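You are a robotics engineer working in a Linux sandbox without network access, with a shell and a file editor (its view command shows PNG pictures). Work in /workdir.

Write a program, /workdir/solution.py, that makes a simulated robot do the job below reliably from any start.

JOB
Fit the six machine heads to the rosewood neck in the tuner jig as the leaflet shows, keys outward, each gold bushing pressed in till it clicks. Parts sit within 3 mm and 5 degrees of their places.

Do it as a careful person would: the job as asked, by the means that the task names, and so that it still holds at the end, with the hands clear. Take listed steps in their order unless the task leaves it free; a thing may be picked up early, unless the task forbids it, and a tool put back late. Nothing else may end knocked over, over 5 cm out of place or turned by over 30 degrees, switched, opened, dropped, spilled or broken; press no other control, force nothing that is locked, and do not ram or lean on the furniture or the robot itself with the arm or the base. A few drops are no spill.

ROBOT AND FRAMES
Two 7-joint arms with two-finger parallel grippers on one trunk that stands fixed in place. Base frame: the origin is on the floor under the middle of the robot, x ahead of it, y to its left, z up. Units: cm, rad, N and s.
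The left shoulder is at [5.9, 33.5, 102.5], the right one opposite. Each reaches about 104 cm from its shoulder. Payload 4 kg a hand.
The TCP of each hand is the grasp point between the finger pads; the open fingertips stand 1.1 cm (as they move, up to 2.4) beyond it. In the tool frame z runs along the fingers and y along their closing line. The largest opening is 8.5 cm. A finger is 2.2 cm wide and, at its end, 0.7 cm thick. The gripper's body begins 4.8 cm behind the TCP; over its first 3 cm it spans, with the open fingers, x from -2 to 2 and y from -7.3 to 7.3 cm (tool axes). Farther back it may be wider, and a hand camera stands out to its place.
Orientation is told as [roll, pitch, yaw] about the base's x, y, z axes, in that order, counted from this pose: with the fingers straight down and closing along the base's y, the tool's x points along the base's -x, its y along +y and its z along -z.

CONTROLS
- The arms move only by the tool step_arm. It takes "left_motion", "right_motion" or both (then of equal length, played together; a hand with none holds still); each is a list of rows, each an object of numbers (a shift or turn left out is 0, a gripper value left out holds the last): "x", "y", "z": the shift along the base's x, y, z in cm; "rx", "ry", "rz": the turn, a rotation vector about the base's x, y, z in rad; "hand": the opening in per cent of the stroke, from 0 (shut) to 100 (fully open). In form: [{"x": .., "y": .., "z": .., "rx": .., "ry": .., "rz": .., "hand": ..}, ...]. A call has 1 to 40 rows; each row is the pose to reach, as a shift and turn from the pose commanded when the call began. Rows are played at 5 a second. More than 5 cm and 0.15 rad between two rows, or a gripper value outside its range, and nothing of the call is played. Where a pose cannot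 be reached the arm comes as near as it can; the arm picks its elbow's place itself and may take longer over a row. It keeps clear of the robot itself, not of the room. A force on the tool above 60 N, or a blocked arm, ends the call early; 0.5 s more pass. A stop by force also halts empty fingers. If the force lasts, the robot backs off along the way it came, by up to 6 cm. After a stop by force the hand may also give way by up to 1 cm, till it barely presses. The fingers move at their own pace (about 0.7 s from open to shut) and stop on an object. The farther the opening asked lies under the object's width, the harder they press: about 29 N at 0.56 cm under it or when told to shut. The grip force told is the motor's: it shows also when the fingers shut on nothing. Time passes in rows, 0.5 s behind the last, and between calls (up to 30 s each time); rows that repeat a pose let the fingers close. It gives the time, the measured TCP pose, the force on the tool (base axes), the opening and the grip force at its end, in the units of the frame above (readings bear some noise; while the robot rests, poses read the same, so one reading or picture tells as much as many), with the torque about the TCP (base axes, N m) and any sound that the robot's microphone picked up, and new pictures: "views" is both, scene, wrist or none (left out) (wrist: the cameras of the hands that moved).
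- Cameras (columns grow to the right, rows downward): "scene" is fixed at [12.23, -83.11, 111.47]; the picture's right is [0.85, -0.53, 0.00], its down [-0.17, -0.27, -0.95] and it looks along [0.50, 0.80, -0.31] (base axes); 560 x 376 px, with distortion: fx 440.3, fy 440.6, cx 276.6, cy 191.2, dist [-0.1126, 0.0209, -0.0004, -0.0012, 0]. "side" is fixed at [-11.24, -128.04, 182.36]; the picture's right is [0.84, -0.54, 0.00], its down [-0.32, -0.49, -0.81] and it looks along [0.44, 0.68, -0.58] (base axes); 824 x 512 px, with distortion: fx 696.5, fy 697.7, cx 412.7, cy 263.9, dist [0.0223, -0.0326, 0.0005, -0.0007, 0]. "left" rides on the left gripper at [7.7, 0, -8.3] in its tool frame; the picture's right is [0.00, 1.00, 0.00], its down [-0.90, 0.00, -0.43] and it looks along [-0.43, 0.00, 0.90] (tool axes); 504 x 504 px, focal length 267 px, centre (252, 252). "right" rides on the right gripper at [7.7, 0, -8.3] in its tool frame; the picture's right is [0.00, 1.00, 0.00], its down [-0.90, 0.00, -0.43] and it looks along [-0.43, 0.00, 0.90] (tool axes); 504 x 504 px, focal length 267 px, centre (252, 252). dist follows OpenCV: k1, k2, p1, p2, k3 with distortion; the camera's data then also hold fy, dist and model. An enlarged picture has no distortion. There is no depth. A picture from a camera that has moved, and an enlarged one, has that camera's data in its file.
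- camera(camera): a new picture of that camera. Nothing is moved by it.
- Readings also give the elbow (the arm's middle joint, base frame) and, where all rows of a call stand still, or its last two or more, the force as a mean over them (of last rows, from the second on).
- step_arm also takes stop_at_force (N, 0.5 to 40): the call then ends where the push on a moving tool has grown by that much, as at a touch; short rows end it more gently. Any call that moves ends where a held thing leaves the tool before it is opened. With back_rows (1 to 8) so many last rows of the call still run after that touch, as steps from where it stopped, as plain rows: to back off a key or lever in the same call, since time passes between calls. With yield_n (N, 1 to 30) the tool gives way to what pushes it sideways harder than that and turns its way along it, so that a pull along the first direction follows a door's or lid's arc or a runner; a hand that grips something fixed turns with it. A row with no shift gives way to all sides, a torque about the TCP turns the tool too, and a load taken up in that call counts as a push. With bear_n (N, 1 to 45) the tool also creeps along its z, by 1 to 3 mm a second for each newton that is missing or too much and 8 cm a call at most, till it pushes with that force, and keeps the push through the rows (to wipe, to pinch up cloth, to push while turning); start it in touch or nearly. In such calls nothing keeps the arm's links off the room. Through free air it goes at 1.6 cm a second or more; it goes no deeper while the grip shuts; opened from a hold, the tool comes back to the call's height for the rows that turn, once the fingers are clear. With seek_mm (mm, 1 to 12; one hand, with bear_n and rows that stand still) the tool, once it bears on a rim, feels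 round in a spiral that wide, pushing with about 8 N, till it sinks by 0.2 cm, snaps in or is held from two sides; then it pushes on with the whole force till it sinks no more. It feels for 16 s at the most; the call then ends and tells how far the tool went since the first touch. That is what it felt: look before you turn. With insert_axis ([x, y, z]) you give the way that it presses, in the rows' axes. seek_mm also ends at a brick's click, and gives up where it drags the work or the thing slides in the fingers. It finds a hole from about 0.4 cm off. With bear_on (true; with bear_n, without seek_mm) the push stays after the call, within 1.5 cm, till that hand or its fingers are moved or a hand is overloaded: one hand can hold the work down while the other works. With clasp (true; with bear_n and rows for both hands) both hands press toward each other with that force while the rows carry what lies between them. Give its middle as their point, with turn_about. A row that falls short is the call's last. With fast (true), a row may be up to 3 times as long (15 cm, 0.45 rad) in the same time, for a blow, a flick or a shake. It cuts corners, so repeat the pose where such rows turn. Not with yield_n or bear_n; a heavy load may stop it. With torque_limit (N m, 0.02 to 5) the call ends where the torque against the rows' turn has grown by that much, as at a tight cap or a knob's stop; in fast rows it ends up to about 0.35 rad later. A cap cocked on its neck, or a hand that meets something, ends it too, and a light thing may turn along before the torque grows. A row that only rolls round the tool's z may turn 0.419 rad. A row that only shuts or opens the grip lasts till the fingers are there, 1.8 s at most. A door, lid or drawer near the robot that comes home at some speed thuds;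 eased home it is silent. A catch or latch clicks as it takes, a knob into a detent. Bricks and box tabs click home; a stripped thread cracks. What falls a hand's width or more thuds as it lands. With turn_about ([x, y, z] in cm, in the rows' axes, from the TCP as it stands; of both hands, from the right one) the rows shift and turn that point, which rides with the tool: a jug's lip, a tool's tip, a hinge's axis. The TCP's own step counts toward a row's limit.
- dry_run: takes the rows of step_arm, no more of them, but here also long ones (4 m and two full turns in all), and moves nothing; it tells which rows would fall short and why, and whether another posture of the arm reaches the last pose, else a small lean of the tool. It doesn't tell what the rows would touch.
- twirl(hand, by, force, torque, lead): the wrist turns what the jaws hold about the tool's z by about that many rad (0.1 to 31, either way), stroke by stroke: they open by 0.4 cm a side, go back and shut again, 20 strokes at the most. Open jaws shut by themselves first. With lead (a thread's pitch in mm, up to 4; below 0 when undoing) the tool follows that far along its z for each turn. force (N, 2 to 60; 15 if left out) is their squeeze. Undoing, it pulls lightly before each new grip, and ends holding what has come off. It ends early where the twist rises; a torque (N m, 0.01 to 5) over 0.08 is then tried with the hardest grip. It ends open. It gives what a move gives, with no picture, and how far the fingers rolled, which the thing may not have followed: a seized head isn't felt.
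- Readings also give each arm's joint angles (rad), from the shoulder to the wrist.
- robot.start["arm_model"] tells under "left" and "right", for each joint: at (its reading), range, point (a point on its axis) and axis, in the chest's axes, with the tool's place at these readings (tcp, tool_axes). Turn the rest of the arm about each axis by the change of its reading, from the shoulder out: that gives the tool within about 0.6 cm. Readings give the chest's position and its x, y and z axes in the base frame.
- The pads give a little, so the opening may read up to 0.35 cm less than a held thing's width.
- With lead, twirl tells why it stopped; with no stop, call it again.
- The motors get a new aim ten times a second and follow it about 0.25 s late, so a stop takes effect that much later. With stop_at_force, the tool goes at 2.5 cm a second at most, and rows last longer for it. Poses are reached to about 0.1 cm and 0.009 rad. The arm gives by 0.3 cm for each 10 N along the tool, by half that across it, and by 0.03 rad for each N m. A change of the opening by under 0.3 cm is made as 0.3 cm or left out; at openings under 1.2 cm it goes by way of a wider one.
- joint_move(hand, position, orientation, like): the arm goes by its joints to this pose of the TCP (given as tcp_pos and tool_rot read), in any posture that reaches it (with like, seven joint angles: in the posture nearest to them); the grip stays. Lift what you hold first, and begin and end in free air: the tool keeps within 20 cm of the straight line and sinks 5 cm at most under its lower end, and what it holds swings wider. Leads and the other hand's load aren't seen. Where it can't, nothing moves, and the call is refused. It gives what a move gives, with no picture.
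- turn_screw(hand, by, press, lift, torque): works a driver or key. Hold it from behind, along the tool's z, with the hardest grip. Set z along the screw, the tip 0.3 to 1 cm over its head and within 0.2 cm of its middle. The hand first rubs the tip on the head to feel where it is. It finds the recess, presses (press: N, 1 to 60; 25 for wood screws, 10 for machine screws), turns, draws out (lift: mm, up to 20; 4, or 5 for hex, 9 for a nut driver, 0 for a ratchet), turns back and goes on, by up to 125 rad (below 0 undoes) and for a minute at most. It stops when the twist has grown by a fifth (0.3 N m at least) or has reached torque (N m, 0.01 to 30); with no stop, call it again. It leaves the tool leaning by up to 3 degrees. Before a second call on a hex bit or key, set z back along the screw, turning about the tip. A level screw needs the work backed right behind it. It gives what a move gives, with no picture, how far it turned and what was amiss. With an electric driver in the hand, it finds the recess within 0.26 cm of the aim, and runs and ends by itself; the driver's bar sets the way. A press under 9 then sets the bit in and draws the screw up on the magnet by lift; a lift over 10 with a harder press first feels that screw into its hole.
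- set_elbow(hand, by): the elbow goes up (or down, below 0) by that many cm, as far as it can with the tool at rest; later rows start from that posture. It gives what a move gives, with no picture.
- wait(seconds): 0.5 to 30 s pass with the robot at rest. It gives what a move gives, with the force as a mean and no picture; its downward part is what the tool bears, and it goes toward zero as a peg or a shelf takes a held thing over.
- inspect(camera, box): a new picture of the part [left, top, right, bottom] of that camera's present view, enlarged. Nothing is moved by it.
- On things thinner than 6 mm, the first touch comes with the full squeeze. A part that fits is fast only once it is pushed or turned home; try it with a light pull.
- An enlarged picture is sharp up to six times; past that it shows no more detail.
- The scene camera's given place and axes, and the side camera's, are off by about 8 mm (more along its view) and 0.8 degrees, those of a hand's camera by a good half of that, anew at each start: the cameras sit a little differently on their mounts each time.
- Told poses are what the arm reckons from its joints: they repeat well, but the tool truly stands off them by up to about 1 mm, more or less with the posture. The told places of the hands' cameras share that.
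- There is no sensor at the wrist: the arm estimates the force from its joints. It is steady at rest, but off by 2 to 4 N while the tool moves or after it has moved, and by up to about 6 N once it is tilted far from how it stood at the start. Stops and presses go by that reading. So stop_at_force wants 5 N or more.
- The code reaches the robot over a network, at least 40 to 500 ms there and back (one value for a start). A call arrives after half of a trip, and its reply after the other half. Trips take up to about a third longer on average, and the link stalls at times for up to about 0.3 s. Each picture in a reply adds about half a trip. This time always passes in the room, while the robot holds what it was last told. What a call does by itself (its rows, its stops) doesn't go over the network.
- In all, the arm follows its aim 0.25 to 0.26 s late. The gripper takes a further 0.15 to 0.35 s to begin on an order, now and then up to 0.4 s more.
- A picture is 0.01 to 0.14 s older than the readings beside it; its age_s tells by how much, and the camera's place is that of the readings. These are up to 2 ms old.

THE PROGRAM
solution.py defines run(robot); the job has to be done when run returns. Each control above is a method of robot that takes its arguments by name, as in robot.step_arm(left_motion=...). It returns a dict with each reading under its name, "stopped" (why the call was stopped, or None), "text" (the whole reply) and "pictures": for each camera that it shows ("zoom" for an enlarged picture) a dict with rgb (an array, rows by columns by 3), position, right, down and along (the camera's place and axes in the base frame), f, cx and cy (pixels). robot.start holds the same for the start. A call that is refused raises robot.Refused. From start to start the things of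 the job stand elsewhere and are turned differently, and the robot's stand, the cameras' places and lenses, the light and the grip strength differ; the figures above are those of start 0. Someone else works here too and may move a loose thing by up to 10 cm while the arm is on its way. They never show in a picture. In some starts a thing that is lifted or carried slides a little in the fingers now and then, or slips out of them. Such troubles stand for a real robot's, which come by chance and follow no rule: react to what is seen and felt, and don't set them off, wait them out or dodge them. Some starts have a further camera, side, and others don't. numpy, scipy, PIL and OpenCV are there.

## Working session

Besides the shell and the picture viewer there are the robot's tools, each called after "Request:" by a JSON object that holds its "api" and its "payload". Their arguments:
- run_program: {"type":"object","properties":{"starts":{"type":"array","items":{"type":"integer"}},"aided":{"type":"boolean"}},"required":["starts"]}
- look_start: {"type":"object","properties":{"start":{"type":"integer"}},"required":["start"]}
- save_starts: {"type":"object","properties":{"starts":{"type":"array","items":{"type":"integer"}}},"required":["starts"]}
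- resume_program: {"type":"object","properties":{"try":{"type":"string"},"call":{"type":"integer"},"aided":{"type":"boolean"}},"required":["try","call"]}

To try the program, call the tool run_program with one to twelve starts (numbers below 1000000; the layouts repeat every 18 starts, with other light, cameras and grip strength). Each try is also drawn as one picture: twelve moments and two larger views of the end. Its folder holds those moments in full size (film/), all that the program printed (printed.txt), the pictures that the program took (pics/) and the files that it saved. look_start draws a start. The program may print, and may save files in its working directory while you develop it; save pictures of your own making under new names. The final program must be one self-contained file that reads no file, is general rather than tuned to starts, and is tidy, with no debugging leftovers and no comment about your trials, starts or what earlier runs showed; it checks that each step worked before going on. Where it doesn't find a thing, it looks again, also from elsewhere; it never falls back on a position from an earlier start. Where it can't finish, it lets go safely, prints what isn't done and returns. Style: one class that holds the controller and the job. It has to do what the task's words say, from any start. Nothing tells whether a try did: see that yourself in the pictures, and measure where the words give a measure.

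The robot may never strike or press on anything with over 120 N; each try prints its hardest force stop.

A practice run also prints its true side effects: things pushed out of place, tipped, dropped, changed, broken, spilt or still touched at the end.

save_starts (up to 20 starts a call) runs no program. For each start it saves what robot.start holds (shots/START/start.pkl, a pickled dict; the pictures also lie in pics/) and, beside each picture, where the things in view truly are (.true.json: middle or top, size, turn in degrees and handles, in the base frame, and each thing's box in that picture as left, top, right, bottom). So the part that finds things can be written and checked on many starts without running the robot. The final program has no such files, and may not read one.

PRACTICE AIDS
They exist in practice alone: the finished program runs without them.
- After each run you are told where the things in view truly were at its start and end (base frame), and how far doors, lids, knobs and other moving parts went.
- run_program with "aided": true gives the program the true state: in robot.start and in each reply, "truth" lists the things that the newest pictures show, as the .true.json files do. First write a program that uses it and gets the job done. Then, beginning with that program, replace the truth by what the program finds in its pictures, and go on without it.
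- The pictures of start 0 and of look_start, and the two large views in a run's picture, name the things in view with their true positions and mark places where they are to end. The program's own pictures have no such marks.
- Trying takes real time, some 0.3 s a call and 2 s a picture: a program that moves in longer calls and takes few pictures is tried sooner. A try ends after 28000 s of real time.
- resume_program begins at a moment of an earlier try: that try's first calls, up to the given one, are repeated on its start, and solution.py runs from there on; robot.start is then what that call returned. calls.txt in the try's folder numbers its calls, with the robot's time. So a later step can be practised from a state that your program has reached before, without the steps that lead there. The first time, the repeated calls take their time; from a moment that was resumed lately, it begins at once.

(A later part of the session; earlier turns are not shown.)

Request:
{"api": "run_program", "payload": {"starts": [114,115,116,117,118,119,120,121,122,123,124,125]}}

```text
start 114: the program ran to its end; ended at 1250 s after 751 calls; force stops 0; side effects: none; picture: runs/029_start114/film.png
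truly, at the start (base frame, cm): tuner jig middle [73.0, -21.5, 76.0], turned -90.0 degrees; rosewood neck middle [58.6, -22.8, 75.3], turned -90.0 degrees; machine head middle [57.5, 26.6, 76.9], turned -86.0 degrees; machine head middle [57.5, 20.6, 76.9], turned -86.0 degrees; machine head middle [50.0, 10.9, 75.0], turned 60.0 degrees; machine head middle [66.0, 26.4, 76.9], turned -93.0 degrees; machine head middle [72.5, 20.0, 76.9], turned -2.0 degrees; machine head middle [58.2, 14.4, 76.9], turned 97.0 degrees; gold bushing middle [68.7, 22.6, 75.6], turned -153.0 degrees; gold bushing middle [58.7, 9.7, 74.7], turned 0.0 degrees; gold bushing middle [76.3, 17.2, 75.6], turned -13.0 degrees; gold bushing middle [77.7, 28.7, 75.6], turned 20.0 degrees; gold bushing middle [83.0, 19.7, 75.6], turned 164.0 degrees; gold bushing middle [81.0, 14.5, 75.6], turned -180.0 degrees; tuner board middle [68.5, 20.5, 74.9], turned -90.0 degrees; grey t-shirt middle [66.5, 45.6, 78.1], its own corners (two of the hem, then the upper outer ends) [[52.9, 50.0, 74.2], [66.5, 47.4, 74.1], [57.9, 37.9, 74.3], [59.5, 53.5, 74.1]], the middle of its top edge [80.4, 44.7, 74.9], 13% lying open
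truly, at the end (base frame, cm): tuner jig middle [73.0, -21.4, 76.0], turned -90.0 degrees; rosewood neck middle [72.9, -22.4, 78.0], turned -90.0 degrees; machine head middle [69.0, -3.2, 77.4], turned 89.0 degrees; machine head middle [69.0, 0.8, 77.4], turned 89.0 degrees; machine head middle [69.0, -7.2, 77.4], turned 90.0 degrees; machine head middle [76.9, -3.2, 77.4], turned -90.0 degrees; machine head middle [76.9, -7.2, 77.4], turned -91.0 degrees; machine head middle [76.9, 0.8, 77.4], turned -90.0 degrees; gold bushing middle [70.4, -3.2, 78.2], turned -142.0 degrees; gold bushing middle [70.4, 0.8, 78.2], turned 67.0 degrees; gold bushing middle [75.4, -3.2, 78.2], turned 38.0 degrees; gold bushing middle [70.4, -7.2, 78.2], turned -39.0 degrees; gold bushing middle [75.4, 0.8, 78.2], turned 127.0 degrees; gold bushing middle [75.4, -7.2, 78.2], turned 173.0 degrees; grey t-shirt middle [66.5, 45.6, 78.1], its own corners (two of the hem, then the upper outer ends) [[52.9, 50.0, 74.2], [66.5, 47.4, 74.1], [57.9, 37.9, 74.3], [59.5, 53.5, 74.1]], the middle of its top edge [80.4, 44.7, 74.9], 13% lying open; tuner board middle [68.5, 20.5, 74.9], turned -90.0 degrees
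Looking afresh: the left hand did not arrive: stopped in row 18 (left hand): the held thing left the tool; the commanded pose is now the measured one
Looking afresh: the left hand did not arrive: stopped in row 8 (left hand): the held thing left the tool; the commanded pose is now the measured one
Looking afresh: a machine head was not found where it was thought to be
Looking afresh: a machine head was not found where it was thought to be
Looking afresh: the neck has left the fingers
Looking afresh: the left hand did not arrive: stopped in row 15 (left hand): the held thing left the tool; the commanded pose is now the measured one
Done. Machine heads in their pockets: 6 of 6. Neck laid over the posts: yes. Bushings pressed in: 6 of 6. Hands clear: yes.

start 115: the program ran to its end; ended at 669 s after 408 calls; force stops 0; side effects: none; picture: runs/029_start115/film.png
truly, at the start (base frame, cm): tuner jig middle [73.0, -11.5, 76.0], turned -90.0 degrees; rosewood neck middle [55.8, -15.4, 75.3], turned -91.0 degrees; machine head middle [55.6, 39.6, 76.9], turned -79.0 degrees; machine head middle [57.1, 31.3, 76.9], turned -86.0 degrees; machine head middle [55.4, 23.3, 76.9], turned 127.0 degrees; machine head middle [65.7, 37.1, 76.9], turned -94.0 degrees; machine head middle [65.6, 32.4, 76.9], turned -96.0 degrees; machine head middle [69.7, 18.8, 75.4], turned -94.0 degrees; gold bushing middle [61.0, 18.8, 74.7], turned 142.0 degrees; gold bushing middle [73.0, 25.3, 75.6], turned 61.0 degrees; gold bushing middle [70.9, 28.8, 75.6], turned 145.0 degrees; gold bushing middle [80.7, 37.0, 75.6], turned 179.0 degrees; gold bushing middle [82.5, 30.5, 75.6], turned -128.0 degrees; gold bushing middle [79.5, 22.3, 75.6], turned 120.0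 degrees; grey t-shirt middle [66.5, 55.6, 78.1], its own corners (two of the hem, then the upper outer ends) [[52.9, 60.0, 74.2], [66.5, 57.4, 74.1], [57.9, 47.9, 74.3], [59.5, 63.5, 74.1]], the middle of its top edge [80.4, 54.7, 74.9], 13% lying open; tuner board middle [68.1, 31.1, 74.9], turned -91.0 degrees
truly, at the end (base frame, cm): tuner jig middle [73.0, -11.5, 76.0], turned -90.0 degrees; rosewood neck middle [72.9, -12.3, 78.0], turned -90.0 degrees; machine head middle [69.0, 6.8, 77.4], turned 90.0 degrees; machine head middle [76.9, 2.8, 77.4], turned -91.0 degrees; machine head middle [77.0, 10.8, 77.4], turned -91.0 degrees; machine head middle [77.0, 6.8, 77.4], turned -90.0 degrees; machine head middle [69.0, 2.8, 77.4], turned 91.0 degrees; machine head middle [69.0, 10.8, 77.4], turned 90.0 degrees; gold bushing middle [70.5, 10.8, 78.2], turned 140.0 degrees; gold bushing middle [75.5, 6.8, 78.2], turned 52.0 degrees; gold bushing middle [70.5, 2.8, 78.2], turned 123.0 degrees; gold bushing middle [75.5, 2.8, 78.2], turned 149.0 degrees; gold bushing middle [75.5, 10.8, 78.2], turned -137.0 degrees; gold bushing middle [70.5, 6.8, 78.2], turned 165.0 degrees; tuner board middle [68.1, 31.1, 74.9], turned -91.0 degrees; grey t-shirt middle [66.5, 55.6, 78.1], its own corners (two of the hem, then the upper outer ends) [[52.9, 60.0, 74.2], [66.5, 57.4, 74.1], [57.9, 47.9, 74.3], [59.5, 63.5, 74.1]], the middle of its top edge [80.4, 54.7, 74.9], 13% lying open
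Looking afresh: the left hand did not arrive: stopped in row 11 (left hand): the held thing left the tool; the commanded pose is now the measured one
Done. Machine heads in their pockets: 6 of 6. Neck laid over the posts: yes. Bushings pressed in: 6 of 6. Hands clear: yes.

start 116: the program ran to its end; ended at 697 s after 418 calls; force stops 0; side effects: none; picture: runs/029_start116/film.png
truly, at the start (base frame, cm): tuner jig middle [73.0, -16.5, 76.0], turned -90.0 degrees; rosewood neck middle [55.5, -17.2, 75.3], turned -93.0 degrees; machine head middle [57.5, 31.6, 76.9], turned -86.0 degrees; machine head middle [52.9, 23.3, 76.9], turned 99.0 degrees; machine head middle [57.5, 19.5, 76.9], turned -90.0 degrees; machine head middle [66.0, 31.4, 76.9], turned -93.0 degrees; machine head middle [66.0, 25.3, 76.9], turned -96.0 degrees; machine head middle [68.0, 18.1, 76.9], turned -42.0 degrees; gold bushing middle [74.9, 16.1, 75.6], turned 159.0 degrees; gold bushing middle [73.3, 27.4, 75.6], turned -17.0 degrees; gold bushing middle [58.2, 27.9, 75.6], turned 164.0 degrees; gold bushing middle [81.0, 31.5, 75.6], turned 180.0 degrees; gold bushing middle [74.7, 33.3, 75.6], turned -168.0 degrees; gold bushing middle [81.5, 21.7, 75.6], turned 174.0 degrees; grey t-shirt middle [66.5, 50.6, 78.1], its own corners (two of the hem, then the upper outer ends) [[52.9, 55.0, 74.2], [66.5, 52.4, 74.1], [57.9, 42.9, 74.3], [59.5, 58.4, 74.1]], the middle of its top edge [80.5, 49.7, 74.9], 13% lying open; tuner board middle [68.5, 25.5, 74.9], turned -90.0 degrees
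truly, at the end (base frame, cm): tuner jig middle [73.0, -16.5, 76.0], turned -90.0 degrees; rosewood neck middle [73.0, -17.4, 78.0], turned -90.0 degrees; machine head middle [76.9, 1.7, 77.4], turned -91.0 degrees; machine head middle [69.0, 5.7, 77.4], turned 90.0 degrees; machine head middle [76.9, 5.7, 77.4], turned -90.0 degrees; machine head middle [77.0, -2.2, 77.4], turned -90.0 degrees; machine head middle [69.0, -2.3, 77.4], turned 90.0 degrees; machine head middle [69.0, 1.8, 77.4], turned 90.0 degrees; gold bushing middle [70.4, -2.3, 78.2], turned 129.0 degrees; gold bushing middle [70.4, 1.7, 78.2], turned -6.0 degrees; gold bushing middle [75.4, 5.7, 78.2], turned -135.0 degrees; gold bushing middle [75.4, -2.3, 78.2], turned -143.0 degrees; gold bushing middle [70.4, 5.7, 78.2], turned -123.0 degrees; gold bushing middle [75.4, 1.7, 78.2], turned 121.0 degrees; tuner board middle [68.5, 25.5, 74.9], turned -90.0 degrees; grey t-shirt middle [66.5, 50.6, 78.1], its own corners (two of the hem, then the upper outer ends) [[52.9, 55.0, 74.2], [66.5, 52.4, 74.1], [57.9, 42.9, 74.3], [59.5, 58.4, 74.1]], the middle of its top edge [80.5, 49.7, 74.9], 13% lying open
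Looking afresh: a bushing has been moved
Looking afresh: a bushing has been moved
Done. Machine heads in their pockets: 6 of 6. Neck laid over the posts: yes. Bushings pressed in: 6 of 6. Hands clear: yes.

start 117: the program ran to its end; ended at 905 s after 533 calls; force stops 0; side effects: none; picture: runs/029_start117/film.png
truly, at the start (base frame, cm): tuner jig middle [73.0, -21.5, 76.0], turned -90.0 degrees; rosewood neck middle [56.0, -21.8, 75.3], turned -86.0 degrees; machine head middle [56.7, 27.8, 76.9], turned -84.0 degrees; machine head middle [56.8, 21.8, 76.9], turned -84.0 degrees; machine head middle [56.3, 16.9, 76.9], turned -123.0 degrees; machine head middle [67.6, 28.0, 76.9], turned -37.0 degrees; machine head middle [63.5, 17.4, 76.9], turned 75.0 degrees; machine head middle [76.8, 21.5, 76.9], turned 19.0 degrees; gold bushing middle [70.6, 10.6, 74.7], turned -67.0 degrees; gold bushing middle [64.1, 9.5, 74.7], turned 158.0 degrees; gold bushing middle [71.9, 20.4, 75.6], turned 146.0 degrees; gold bushing middle [81.2, 25.6, 75.6], turned 76.0 degrees; gold bushing middle [62.4, 29.4, 75.6], turned -140.0 degrees; gold bushing middle [80.5, 16.3, 75.6], turned -179.0 degrees; grey t-shirt middle [66.5, 45.6, 78.1], its own corners (two of the hem, then the upper outer ends) [[52.9, 50.0, 74.2], [66.5, 47.4, 74.1], [57.9, 37.9, 74.3], [59.5, 53.5, 74.1]], the middle of its top edge [80.4, 44.7, 74.9], 13% lying open; tuner board middle [67.8, 22.0, 74.9], turned -89.0 degrees
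truly, at the end (base frame, cm): tuner jig middle [73.0, -21.5, 76.0], turned -90.0 degrees; rosewood neck middle [73.0, -22.4, 78.0], turned -90.0 degrees; machine head middle [69.0, 0.8, 77.4], turned 90.0 degrees; machine head middle [77.0, 0.8, 77.4], turned -90.0 degrees; machine head middle [77.0, -3.2, 77.4], turned -90.0 degrees; machine head middle [69.0, -7.2, 77.4], turned 91.0 degrees; machine head middle [69.0, -3.2, 77.4], turned 90.0 degrees; machine head middle [77.0, -7.3, 77.4], turned -90.0 degrees; gold bushing middle [70.5, -3.2, 78.2], turned -24.0 degrees; gold bushing middle [70.5, 0.8, 78.2], turned 158.0 degrees; gold bushing middle [75.5, -3.2, 78.2], turned 128.0 degrees; gold bushing middle [75.5, 0.8, 78.2], turned 72.0 degrees; gold bushing middle [70.5, -7.2, 78.2], turned -119.0 degrees; gold bushing middle [75.5, -7.2, 78.2], turned 175.0 degrees; grey t-shirt middle [66.5, 45.6, 78.1], its own corners (two of the hem, then the upper outer ends) [[52.9, 50.0, 74.2], [66.5, 47.4, 74.1], [57.9, 37.9, 74.3], [59.5, 53.5, 74.1]], the middle of its top edge [80.4, 44.7, 74.9], 13% lying open; tuner board middle [67.8, 22.0, 74.9], turned -89.0 degrees
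Looking afresh: the left hand did not arrive: stopped in row 7 (left hand): the held thing left the tool; the commanded pose is now the measured one
Looking afresh: the left hand did not arrive: stopped in row 12 (left hand): the held thing left the tool; the commanded pose is now the measured one
Looking afresh: a machine head does not go into its pocket
Done. Machine heads in their pockets: 6 of 6. Neck laid over the posts: yes. Bushings pressed in: 6 of 6. Hands clear: yes.

start 118: the program ran to its end; ended at 708 s after 356 calls; force stops 0; side effects: none; picture: runs/029_start118/film.png
truly, at the start (base frame, cm): tuner jig middle [73.0, -6.5, 76.0], turned -90.0 degrees; rosewood neck middle [57.1, -6.7, 75.3], turned -86.0 degrees; machine head middle [57.5, 41.6, 76.9], turned -86.0 degrees; machine head middle [57.5, 35.6, 76.9], turned -86.0 degrees; machine head middle [57.5, 29.5, 76.9], turned -90.0 degrees; machine head middle [72.9, 35.5, 76.9], turned -83.0 degrees; machine head middle [71.3, 28.8, 76.9], turned -169.0 degrees; machine head middle [66.0, 29.4, 76.9], turned -92.0 degrees; gold bushing middle [63.9, 36.5, 75.6], turned 21.0 degrees; gold bushing middle [71.0, 39.3, 75.6], turned 64.0 degrees; gold bushing middle [61.2, 23.3, 74.7], turned 77.0 degrees; gold bushing middle [79.9, 33.2, 75.6], turned 8.0 degrees; gold bushing middle [83.0, 37.0, 75.6], turned 164.0 degrees; gold bushing middle [74.5, 43.2, 75.6], turned -136.0 degrees; tuner board middle [68.5, 35.5, 74.9], turned -90.0 degrees; grey t-shirt middle [66.5, 60.6, 78.1], its own corners (two of the hem, then the upper outer ends) [[52.9, 65.0, 74.2], [66.5, 62.4, 74.1], [57.9, 52.9, 74.3], [59.5, 68.4, 74.1]], the middle of its top edge [80.5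, 59.7, 74.9], 13% lying open
truly, at the end (base frame, cm): tuner jig middle [73.0, -6.5, 76.0], turned -90.0 degrees; rosewood neck middle [73.0, -7.3, 78.0], turned -90.0 degrees; machine head middle [77.0, 15.8, 77.4], turned -90.0 degrees; machine head middle [77.0, 7.8, 77.4], turned -91.0 degrees; machine head middle [77.0, 11.8, 77.4], turned -90.0 degrees; machine head middle [69.0, 7.8, 77.4], turned 90.0 degrees; machine head middle [69.0, 15.8, 77.4], turned 89.0 degrees; machine head middle [69.0, 11.8, 77.4], turned 89.0 degrees; gold bushing middle [70.5, 7.8, 78.2], turned 8.0 degrees; gold bushing middle [75.5, 15.8, 78.2], turned 55.0 degrees; gold bushing middle [70.5, 15.8, 78.2], turned 104.0 degrees; gold bushing middle [75.5, 7.8, 78.2], turned -35.0 degrees; gold bushing middle [75.5, 11.8, 78.2], turned 141.0 degrees; gold bushing middle [70.5, 11.8, 78.2], turned -157.0 degrees; tuner board middle [68.5, 35.5, 74.9], turned -90.0 degrees; grey t-shirt middle [66.5, 60.6, 78.1], its own corners (two of the hem, then the upper outer ends) [[52.9, 65.0, 74.2], [66.5, 62.4, 74.1], [57.9, 52.9, 74.3], [59.5, 68.4, 74.1]], the middle of its top edge [80.5, 59.7, 74.9], 13% lying open
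Done. Machine heads in their pockets: 6 of 6. Neck laid over the posts: yes. Bushings pressed in: 6 of 6. Hands clear: yes.

start 119: the program ran to its end; ended at 715 s after 356 calls; force stops 0; side effects: none; picture: runs/029_start119/film.png
truly, at the start (base frame, cm): tuner jig middle [73.0, -11.5, 76.0], turned -90.0 degrees; rosewood neck middle [56.0, -15.7, 75.3], turned -89.0 degrees; machine head middle [57.5, 36.6, 76.9], turned -86.0 degrees; machine head middle [57.5, 30.6, 76.9], turned -86.0 degrees; machine head middle [57.5, 24.5, 76.9], turned -90.0 degrees; machine head middle [66.0, 36.4, 76.9], turned -93.0 degrees; machine head middle [69.7, 27.9, 76.9], turned 106.0 degrees; machine head middle [67.7, 21.0, 76.9], turned -115.0 degrees; gold bushing middle [62.6, 31.8, 75.6], turned -59.0 degrees; gold bushing middle [75.1, 28.3, 75.6], turned -30.0 degrees; gold bushing middle [58.0, 18.8, 74.7], turned 77.0 degrees; gold bushing middle [81.0, 36.5, 75.6], turned 180.0 degrees; gold bushing middle [76.8, 39.2, 75.6], turned -72.0 degrees; gold bushing middle [81.0, 24.5, 75.6], turned 180.0 degrees; tuner board middle [68.5, 30.5, 74.9], turned -90.0 degrees; grey t-shirt middle [66.5, 55.6, 78.1], its own corners (two of the hem, then the upper outer ends) [[52.9, 60.0, 74.2], [66.5, 57.4, 74.1], [57.9, 47.9, 74.3], [59.5, 63.4, 74.1]], the middle of its top edge [80.5, 54.7, 74.9], 13% lying open
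truly, at the end (base frame, cm): tuner jig middle [73.0, -11.5, 76.0], turned -90.0 degrees; rosewood neck middle [72.9, -12.3, 78.0], turned -90.0 degrees; machine head middle [69.0, 2.8, 77.4], turned 91.0 degrees; machine head middle [77.0, 10.8, 77.4], turned -90.0 degrees; machine head middle [76.9, 6.8, 77.4], turned -91.0 degrees; machine head middle [76.9, 2.8, 77.4], turned -91.0 degrees; machine head middle [69.0, 6.8, 77.4], turned 91.0 degrees; machine head middle [69.0, 10.8, 77.4], turned 90.0 degrees; gold bushing middle [70.4, 6.8, 78.2], turned -135.0 degrees; gold bushing middle [75.5, 10.8, 78.2], turned -119.0 degrees; gold bushing middle [70.5, 10.8, 78.2], turned 126.0 degrees; gold bushing middle [75.4, 6.8, 78.2], turned 151.0 degrees; gold bushing middle [70.4, 2.8, 78.2], turned -149.0 degrees; gold bushing middle [75.4, 2.8, 78.2], turned 176.0 degrees; tuner board middle [68.5, 30.5, 74.9], turned -90.0 degrees; grey t-shirt middle [66.5, 55.6, 78.1], its own corners (two of the hem, then the upper outer ends) [[52.9, 60.0, 74.2], [66.5, 57.4, 74.1], [57.9, 47.9, 74.3], [59.5, 63.4, 74.1]], the middle of its top edge [80.5, 54.7, 74.9], 13% lying open
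Done. Machine heads in their pockets: 6 of 6. Neck laid over the posts: yes. Bushings pressed in: 6 of 6. Hands clear: yes.

start 120: the program ran to its end; ended at 694 s after 358 calls; force stops 0; side effects: none; picture: runs/029_start120/film.png
truly, at the start (base frame, cm): tuner jig middle [73.0, -16.5, 76.0], turned -90.0 degrees; rosewood neck middle [56.5, -16.9, 75.3], turned -89.0 degrees; machine head middle [57.5, 31.6, 76.9], turned -86.0 degrees; machine head middle [56.3, 23.8, 76.9], turned -131.0 degrees; machine head middle [53.3, 16.7, 76.9], turned 142.0 degrees; machine head middle [68.9, 31.9, 76.9], turned -114.0 degrees; machine head middle [65.3, 25.7, 76.9], turned 145.0 degrees; machine head middle [71.5, 19.8, 76.9], turned 31.0 degrees; gold bushing middle [60.1, 13.8, 74.7], turned 132.0 degrees; gold bushing middle [66.8, 18.3, 75.6], turned 80.0 degrees; gold bushing middle [71.7, 25.2, 75.6], turned 11.0 degrees; gold bushing middle [81.0, 31.5, 75.6], turned 180.0 degrees; gold bushing middle [81.0, 25.5, 75.6], turned 180.0 degrees; gold bushing middle [79.9, 21.5, 75.6], turned 94.0 degrees; tuner board middle [68.5, 25.5, 74.9], turned -90.0 degrees; grey t-shirt middle [66.5, 50.6, 78.1], its own corners (two of the hem, then the upper outer ends) [[52.9, 55.0, 74.2], [66.5, 52.4, 74.1], [57.9, 42.9, 74.3], [59.5, 58.4, 74.1]], the middle of its top edge [80.5, 49.7, 74.9], 13% lying open
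truly, at the end (base frame, cm): tuner jig middle [73.0, -16.5, 76.0], turned -90.0 degrees; rosewood neck middle [73.0, -17.5, 78.0], turned -90.0 degrees; machine head middle [77.0, 1.7, 77.4], turned -90.0 degrees; machine head middle [77.0, -2.3, 77.4], turned -89.0 degrees; machine head middle [69.1, 1.7, 77.4], turned 89.0 degrees; machine head middle [69.1, -2.3, 77.4], turned 90.0 degrees; machine head middle [77.1, 5.7, 77.4], turned -90.0 degrees; machine head middle [69.1, 5.7, 77.4], turned 90.0 degrees; gold bushing middle [70.6, 1.7, 78.2], turned 142.0 degrees; gold bushing middle [70.6, 5.7, 78.2], turned 31.0 degrees; gold bushing middle [70.6, -2.3, 78.2], turned -6.0 degrees; gold bushing middle [75.6, -2.3, 78.2], turned 123.0 degrees; gold bushing middle [75.6, 1.7, 78.2], turned 171.0 degrees; gold bushing middle [75.6, 5.7, 78.2], turned 122.0 degrees; tuner board middle [68.5, 25.5, 74.9], turned -90.0 degrees; grey t-shirt middle [66.5, 50.6, 78.1], its own corners (two of the hem, then the upper outer ends) [[52.9, 55.0, 74.2], [66.5, 52.4, 74.1], [57.9, 42.9, 74.3], [59.5, 58.4, 74.1]], the middle of its top edge [80.5, 49.7, 74.9], 13% lying open
Done. Machine heads in their pockets: 6 of 6. Neck laid over the posts: yes. Bushings pressed in: 6 of 6. Hands clear: yes.

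start 121: the program ran to its end; ended at 656 s after 406 calls; force stops 0; side effects: none; picture: runs/029_start121/film.png
truly, at the start (base frame, cm): tuner jig middle [73.0, -26.5, 76.0], turned -90.0 degrees; rosewood neck middle [54.4, -25.5, 75.3], turned -89.0 degrees; machine head middle [55.7, 21.8, 76.9], turned 122.0 degrees; machine head middle [53.5, 14.8, 76.9], turned 48.0 degrees; machine head middle [57.5, 9.5, 76.9], turned -90.0 degrees; machine head middle [62.9, 10.1, 76.9], turned -167.0 degrees; machine head middle [66.0, 15.3, 76.9], turned -96.0 degrees; machine head middle [70.8, 7.5, 76.9], turned 89.0 degrees; gold bushing middle [74.8, 13.8, 75.6], turned -34.0 degrees; gold bushing middle [64.3, 19.3, 75.6], turned 158.0 degrees; gold bushing middle [70.9, 18.6, 75.6], turned -31.0 degrees; gold bushing middle [79.6, 23.2, 75.6], turned 115.0 degrees; gold bushing middle [82.4, 19.9, 75.6], turned -171.0 degrees; gold bushing middle [81.0, 9.5, 75.6], turned 180.0 degrees; grey t-shirt middle [66.5, 40.6, 78.1], its own corners (two of the hem, then the upper outer ends) [[52.9, 45.0, 74.2], [66.5, 42.4, 74.1], [57.9, 32.9, 74.3], [59.5, 48.4, 74.1]], the middle of its top edge [80.4, 39.7, 74.9], 13% lying open; tuner board middle [68.5, 15.5, 74.9], turned -90.0 degrees
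truly, at the end (base frame, cm): tuner jig middle [73.0, -26.5, 76.0], turned -90.0 degrees; rosewood neck middle [72.9, -27.4, 78.0], turned -90.0 degrees; machine head middle [69.0, -4.3, 77.4], turned 90.0 degrees; machine head middle [69.0, -8.3, 77.4], turned 90.0 degrees; machine head middle [77.0, -4.3, 77.4], turned -90.0 degrees; machine head middle [76.9, -8.3, 77.4], turned -91.0 degrees; machine head middle [76.9, -12.3, 77.4], turned -91.0 degrees; machine head middle [69.0, -12.3, 77.4], turned 90.0 degrees; gold bushing middle [70.4, -8.3, 78.2], turned 35.0 degrees; gold bushing middle [70.4, -12.3, 78.2], turned 66.0 degrees; gold bushing middle [70.4, -4.3, 78.2], turned -53.0 degrees; gold bushing middle [75.4, -8.3, 78.2], turned -52.0 degrees; gold bushing middle [75.4, -4.3, 78.2], turned 178.0 degrees; gold bushing middle [75.4, -12.3, 78.2], turned -158.0 degrees; grey t-shirt middle [66.5, 40.6, 78.1], its own corners (two of the hem, then the upper outer ends) [[52.9, 45.0, 74.2], [66.5, 42.4, 74.1], [57.9, 32.9, 74.3], [59.5, 48.4, 74.1]], the middle of its top edge [80.4, 39.7, 74.9], 13% lying open; tuner board middle [68.5, 15.5, 74.9], turned -90.0 degrees
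Looking afresh: the fingers did not close on a bushing
Done. Machine heads in their pockets: 6 of 6. Neck laid over the posts: yes. Bushings pressed in: 6 of 6. Hands clear: yes.

start 122: the program ran to its end; ended at 689 s after 356 calls; force stops 0; side effects: none; picture: runs/029_start122/film.png
truly, at the start (base frame, cm): tuner jig middle [73.0, -21.5, 76.0], turned -90.0 degrees; rosewood neck middle [55.5, -21.5, 75.3], turned -92.0 degrees; machine head middle [54.8, 26.6, 76.9], turned -3.0 degrees; machine head middle [57.5, 20.6, 76.9], turned -86.0 degrees; machine head middle [57.5, 14.5, 76.9], turned -90.0 degrees; machine head middle [70.2, 26.6, 76.9], turned -134.0 degrees; machine head middle [68.5, 17.7, 76.9], turned -53.0 degrees; machine head middle [60.0, 8.9, 76.0], turned -95.0 degrees; gold bushing middle [76.0, 26.5, 75.6], turned 180.0 degrees; gold bushing middle [63.3, 23.6, 75.6], turned -63.0 degrees; gold bushing middle [76.7, 23.1, 75.6], turned 23.0 degrees; gold bushing middle [81.0, 26.5, 75.6], turned 180.0 degrees; gold bushing middle [80.9, 23.2, 75.6], turned 150.0 degrees; gold bushing middle [82.3, 12.8, 75.6], turned -52.0 degrees; grey t-shirt middle [66.5, 45.6, 78.1], its own corners (two of the hem, then the upper outer ends) [[52.9, 50.0, 74.2], [66.5, 47.4, 74.1], [57.9, 37.9, 74.3], [59.5, 53.4, 74.1]], the middle of its top edge [80.4, 44.7, 74.9], 13% lying open; tuner board middle [68.5, 20.5, 74.9], turned -90.0 degrees
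truly, at the end (base frame, cm): tuner jig middle [73.0, -21.5, 76.0], turned -90.0 degrees; rosewood neck middle [73.0, -22.4, 78.0], turned -90.0 degrees; machine head middle [69.0, 0.7, 77.4], turned 92.0 degrees; machine head middle [77.0, -3.2, 77.4], turned -90.0 degrees; machine head middle [69.0, -7.2, 77.4], turned 90.0 degrees; machine head middle [77.0, -7.2, 77.4], turned -90.0 degrees; machine head middle [77.0, 0.8, 77.4], turned -90.0 degrees; machine head middle [69.0, -3.3, 77.4], turned 90.0 degrees; gold bushing middle [70.4, -3.2, 78.2], turned 169.0 degrees; gold bushing middle [70.4, 0.8, 78.2], turned -92.0 degrees; gold bushing middle [70.5, -7.2, 78.2], turned 83.0 degrees; gold bushing middle [75.5, -7.2, 78.2], turned 130.0 degrees; gold bushing middle [75.4, -3.2, 78.2], turned 85.0 degrees; gold bushing middle [75.4, 0.8, 78.2], turned -53.0 degrees; grey t-shirt middle [66.5, 45.6, 78.1], its own corners (two of the hem, then the upper outer ends) [[52.9, 50.0, 74.2], [66.5, 47.4, 74.1], [57.9, 37.9, 74.3], [59.5, 53.4, 74.1]], the middle of its top edge [80.4, 44.7, 74.9], 13% lying open; tuner board middle [68.5, 20.5, 74.9], turned -90.0 degrees
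Done. Machine heads in their pockets: 6 of 6. Neck laid over the posts: yes. Bushings pressed in: 6 of 6. Hands clear: yes.

start 123: the program ran to its end; ended at 1086 s after 597 calls; force stops 0; side effects: none; picture: runs/029_start123/film.png
truly, at the start (base frame, cm): tuner jig middle [73.0, -21.5, 76.0], turned -90.0 degrees; rosewood neck middle [58.0, -25.4, 75.3], turned -91.0 degrees; machine head middle [57.0, 29.6, 76.9], turned 29.0 degrees; machine head middle [54.8, 21.3, 76.9], turned 165.0 degrees; machine head middle [57.5, 14.5, 76.9], turned -90.0 degrees; machine head middle [66.0, 26.4, 76.9], turned -93.0 degrees; machine head middle [72.3, 17.6, 76.9], turned -44.0 degrees; machine head middle [56.9, 9.3, 76.3], turned 24.0 degrees; gold bushing middle [65.6, 14.0, 75.6], turned -22.0 degrees; gold bushing middle [71.8, 22.8, 75.6], turned 71.0 degrees; gold bushing middle [73.2, 12.6, 75.6], turned 168.0 degrees; gold bushing middle [81.0, 26.5, 75.6], turned 180.0 degrees; gold bushing middle [79.7, 19.4, 75.6], turned -139.0 degrees; gold bushing middle [81.0, 14.5, 75.6], turned 180.0 degrees; tuner board middle [68.5, 20.5, 74.9], turned -90.0 degrees; grey t-shirt middle [66.5, 45.6, 78.1], its own corners (two of the hem, then the upper outer ends) [[52.9, 50.0, 74.2], [66.5, 47.4, 74.1], [57.9, 37.9, 74.3], [59.5, 53.5, 74.1]], the middle of its top edge [80.4, 44.7, 74.9], 13% lying open
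truly, at the end (base frame, cm): tuner jig middle [73.0, -21.5, 76.0], turned -90.0 degrees; rosewood neck middle [73.0, -22.3, 78.0], turned -90.0 degrees; machine head middle [69.0, -3.2, 77.4], turned 90.0 degrees; machine head middle [69.0, 0.8, 77.4], turned 90.0 degrees; machine head middle [76.9, 0.8, 77.4], turned -90.0 degrees; machine head middle [76.9, -7.2, 77.4], turned -90.0 degrees; machine head middle [76.9, -3.2, 77.4], turned -91.0 degrees; machine head middle [69.0, -7.2, 77.4], turned 90.0 degrees; gold bushing middle [70.4, 0.8, 78.2], turned -19.0 degrees; gold bushing middle [70.4, -7.2, 78.2], turned 53.0 degrees; gold bushing middle [70.4, -3.2, 78.2], turned 129.0 degrees; gold bushing middle [75.4, -3.2, 78.2], turned 170.0 degrees; gold bushing middle [75.4, -7.2, 78.2], turned 157.0 degrees; gold bushing middle [75.4, 0.8, 78.2], turned -173.0 degrees; grey t-shirt middle [66.5, 45.6, 78.1], its own corners (two of the hem, then the upper outer ends) [[52.9, 50.0, 74.2], [66.5, 47.4, 74.1], [57.9, 37.9, 74.3], [59.5, 53.5, 74.1]], the middle of its top edge [80.4, 44.7, 74.9], 13% lying open; tuner board middle [68.4, 20.5, 74.9], turned -90.0 degrees
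Looking afresh: the left hand did not arrive: stopped in row 20 (left hand): the held thing left the tool; the commanded pose is now the measured one
Looking afresh: the left hand did not arrive: stopped in row 6 (left hand): the held thing left the tool; the commanded pose is now the measured one
Looking afresh: the left hand did not arrive: stopped in row 5 (left hand): the held thing left the tool; the commanded pose is now the measured one
Looking afresh: a machine head was not found where it was thought to be
Done. Machine heads in their pockets: 6 of 6. Neck laid over the posts: yes. Bushings pressed in: 6 of 6. Hands clear: yes.

start 124: the program ran to its end; ended at 660 s after 405 calls; force stops 0; side effects: none; picture: runs/029_start124/film.png
truly, at the start (base frame, cm): tuner jig middle [73.0, -11.5, 76.0], turned -90.0 degrees; rosewood neck middle [51.9, -14.8, 75.3], turned -92.0 degrees; machine head middle [57.5, 36.6, 76.9], turned -86.0 degrees; machine head middle [57.5, 30.6, 76.9], turned -86.0 degrees; machine head middle [57.5, 24.5, 76.9], turned -90.0 degrees; machine head middle [64.0, 30.4, 76.9], turned 40.0 degrees; machine head middle [71.4, 22.3, 76.9], turned 177.0 degrees; machine head middle [58.1, 20.1, 76.3], turned -64.0 degrees; gold bushing middle [74.5, 34.1, 75.6], turned -46.0 degrees; gold bushing middle [65.6, 36.3, 75.6], turned 62.0 degrees; gold bushing middle [64.7, 20.2, 74.7], turned 115.0 degrees; gold bushing middle [81.6, 38.1, 75.6], turned 98.0 degrees; gold bushing middle [81.0, 30.5, 75.6], turned 180.0 degrees; gold bushing middle [82.5, 24.5, 75.6], turned -100.0 degrees; tuner board middle [68.5, 30.5, 74.9], turned -90.0 degrees; grey t-shirt middle [66.5, 55.6, 78.1], its own corners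 (two of the hem, then the upper outer ends) [[52.9, 60.0, 74.2], [66.5, 57.4, 74.1], [57.9, 47.9, 74.3], [59.5, 63.5, 74.1]], the middle of its top edge [80.4, 54.7, 74.9], 13% lying open
truly, at the end (base frame, cm): tuner jig middle [73.0, -11.5, 76.0], turned -90.0 degrees; rosewood neck middle [73.0, -12.4, 78.0], turned -90.0 degrees; machine head middle [77.0, 10.7, 77.4], turned -90.0 degrees; machine head middle [77.0, 2.7, 77.4], turned -90.0 degrees; machine head middle [77.0, 6.7, 77.4], turned -90.0 degrees; machine head middle [69.0, 2.8, 77.4], turned 90.0 degrees; machine head middle [69.0, 10.8, 77.4], turned 90.0 degrees; machine head middle [69.0, 6.8, 77.4], turned 89.0 degrees; gold bushing middle [70.5, 2.8, 78.2], turned -128.0 degrees; gold bushing middle [70.5, 6.8, 78.2], turned 23.0 degrees; gold bushing middle [70.5, 10.8, 78.2], turned 161.0 degrees; gold bushing middle [75.5, 10.8, 78.2], turned 55.0 degrees; gold bushing middle [75.5, 2.8, 78.2], turned 152.0 degrees; gold bushing middle [75.5, 6.8, 78.2], turned -105.0 degrees; tuner board middle [68.5, 30.5, 74.9], turned -90.0 degrees; grey t-shirt middle [66.5, 55.6, 78.1], its own corners (two of the hem, then the upper outer ends) [[52.9, 60.0, 74.2], [66.5, 57.4, 74.1], [57.9, 47.9, 74.3], [59.5, 63.5, 74.1]], the middle of its top edge [80.4, 54.7, 74.9], 13% lying open
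Looking afresh: the left hand did not arrive: stopped in row 14 (left hand): the held thing left the tool; the commanded pose is now the measured one
Done. Machine heads in their pockets: 6 of 6. Neck laid over the posts: yes. Bushings pressed in: 6 of 6. Hands clear: yes.

start 125: the program ran to its end; ended at 630 s after 391 calls; force stops 0; side effects: none; picture: runs/029_start125/film.png
truly, at the start (base frame, cm): tuner jig middle [73.0, -26.5, 76.0], turned -90.0 degrees; rosewood neck middle [54.0, -30.5, 75.3], turned -90.0 degrees; machine head middle [57.5, 21.6, 76.9], turned -86.0 degrees; machine head middle [64.2, 23.7, 76.9], turned -44.0 degrees; machine head middle [53.0, 6.4, 76.9], turned 91.0 degrees; machine head middle [64.6, 6.9, 76.9], turned -87.0 degrees; machine head middle [58.5, 11.1, 76.9], turned -102.0 degrees; machine head middle [65.8, 15.0, 76.9], turned -127.0 degrees; gold bushing middle [58.7, 4.7, 74.7], turned -124.0 degrees; gold bushing middle [71.3, 7.6, 75.6], turned -136.0 degrees; gold bushing middle [76.0, 17.5, 75.6], turned -139.0 degrees; gold bushing middle [81.0, 21.5, 75.6], turned 180.0 degrees; gold bushing middle [75.3, 24.2, 75.6], turned -3.0 degrees; gold bushing middle [81.8, 13.5, 75.6], turned 76.0 degrees; tuner board middle [68.5, 15.5, 74.9], turned -90.0 degrees; grey t-shirt middle [66.5, 40.6, 78.1], its own corners (two of the hem, then the upper outer ends) [[52.9, 45.0, 74.2], [66.5, 42.4, 74.1], [57.9, 32.9, 74.3], [59.5, 48.5, 74.1]], the middle of its top edge [80.4, 39.7, 74.9], 13% lying open
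truly, at the end (base frame, cm): tuner jig middle [73.0, -26.5, 76.0], turned -90.0 degrees; rosewood neck middle [73.0, -27.4, 78.0], turned -90.0 degrees; machine head middle [69.1, -12.2, 77.4], turned 91.0 degrees; machine head middle [69.1, -8.3, 77.4], turned 92.0 degrees; machine head middle [69.1, -4.2, 77.4], turned 90.0 degrees; machine head middle [77.0, -4.3, 77.4], turned -90.0 degrees; machine head middle [77.0, -8.3, 77.4], turned -90.0 degrees; machine head middle [77.0, -12.2, 77.4], turned -90.0 degrees; gold bushing middle [70.5, -4.2, 78.2], turned -65.0 degrees; gold bushing middle [70.5, -8.2, 78.2], turned -114.0 degrees; gold bushing middle [75.5, -8.2, 78.2], turned 125.0 degrees; gold bushing middle [75.5, -12.2, 78.2], turned 132.0 degrees; gold bushing middle [70.5, -12.2, 78.2], turned -87.0 degrees; gold bushing middle [75.5, -4.2, 78.2], turned 82.0 degrees; grey t-shirt middle [66.5, 40.6, 78.1], its own corners (two of the hem, then the upper outer ends) [[52.9, 45.0, 74.2], [66.5, 42.4, 74.1], [57.9, 32.9, 74.3], [59.5, 48.5, 74.1]], the middle of its top edge [80.4, 39.7, 74.9], 13% lying open; tuner board middle [68.5, 15.5, 74.9], turned -90.0 degrees
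Looking afresh: the fingers did not close on a bushing
Done. Machine heads in their pockets: 6 of 6. Neck laid over the posts: yes. Bushings pressed in: 6 of 6. Hands clear: yes.
```

```bash
cd /workdir && cmp solution.py final_029.py && echo same && wc -l solution.py && python3 -m py_compile solution.py && grep -n -i -E "open\(|pickle|truth|STRESS|imwrite|np\.save|np\.load" solution.py | head; grep -c "^class " solution.py; grep -n "^def \|^class " solution.py
```

```text
same
1718 solution.py
1
26:def frame(at=(0, 0, 0), turn=(0, 0, 0)):
34:def flat(at, yaw):
38:def raised(pose, height):
42:def turned(pose, turn, about):
47:def place(pose, points):
51:def unit(vectors):
55:def turn_between(start, end):
59:def distance(first, second):
63:def tilt_of(pose):
67:def swing_of(axis):
72:def levelled(pose):
76:def yaw_of(pose):
90:def ring(centre, half, corner=0.0, rounding=0.0, step=0.25):
111:def circle(centre, radius, step=0.2):
115:def rod(start, end, radius, step=0.25):
123:def model(edges, solids, **more):
127:def depth_in(solids, points):
136:def corners_of(solid):
216:def tip_reach(opening):
221:def gripper_solids(opening):
235:def tool_pose(at, heading, lean):
240:def with_point_at(tool, point, target):
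245:def with_corner_at(tool, opening, target):
251:def looking(eye, point, heading):
257:def bearing(hand, points):
263:def wrists_of(tools):
267:def bend_of(hand, tools):
277:def twist_of(hand, tools):
285:def attitude(hand, tool):
291:def path_between(hand, start, end, step, turn_step=0.13):
303:def path_through(hand, poses, step, turn_step=0.13):
308:def rows_along(start, path, opening=None):
335:def make_view(picture, mount, tool, opening):
346:def pixels_of(view, points):
351:def pixel_size(view, point):
356:def hiding(view, things, margin=0.15):
366:def sample(image, pixels, blend=cv2.INTER_LINEAR):
375:def is_free(view, pixels):
379:def outline_in(view, thing, pose, solid=True):
393:def edge_profiles(view, thing, pose, reach):
411:def fit(thing, pose, views, reach=0.3, slack=FREE, pivot=(0, 0, 0), axes=np.eye(3)):
439:def support(thing, pose, views):
455:def warmth(view):
460:def lightness(view):
465:def box(half_x, low_y, high_y, x=0.0):
480:def find_flat(look, views, middle, span, heights, yaws, cell=0.25, roll=0.0):
514:def calibrated(views, jig):
534:def blurred(view, image, width, point):
538:def ivory_spots(view, point):
543:def yellowness(view):
548:def goldness(view):
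552:def knobs(view, image, point):
564:def gold_spots(view, point):
572:def busyness(view, point):
579:def seen_in(views, images, points, doubt=0.7):
591:def landmarks(thing, views, middle, span, floor, count):
614:def attitudes(tilts, step, spins):
628:def hull_of(thing, pose):
632:def posed(turn, landmark, spot):
638:def best_of(thing, fits, floor):
644:def head_at(views, key, floor):
657:def bushing_at(views, spot, floor):
668:def heads_in(views, middle, span, floor, count):
689:def map_cells(points):
693:def height_map(things, floor):
703:def widened(heights, margin):
708:def headroom(heights, points):
713:def gripper_skin(width, opening):
726:def strain(hand, tools):
735:def lean_of(tools):
739:def posture_cost(tools):
746:def opening_for(thing):
756:def looseness(thing, grips):
767:def crowding(tools, skin, maps):
776:def basic_grips(thing):
789:def grip_options(thing, pose, targets, heights, *around):
828:def easy_tools(point):
837:def pinches_at(turn, cloud, cell=0.15):
864:def pinch_options(thing, pose, heights, *around):
884:def drag_options(thing, pose, heights, *around):
903:def resting(thing, attitude_pose, spot):
909:def rests(thing, attitude_pose, spot, cost_of):
916:def upright_rests(thing, spot, place_pose):
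922:def lying_rests(thing, pose, spot):
937:def viewpoints(point, offsets, twists=(0, -0.8, 0.8, -1.6, 1.6), height=19.0):
950:def overhead(point, height):
968:class TunerFitter:
1717:def run(robot):
```

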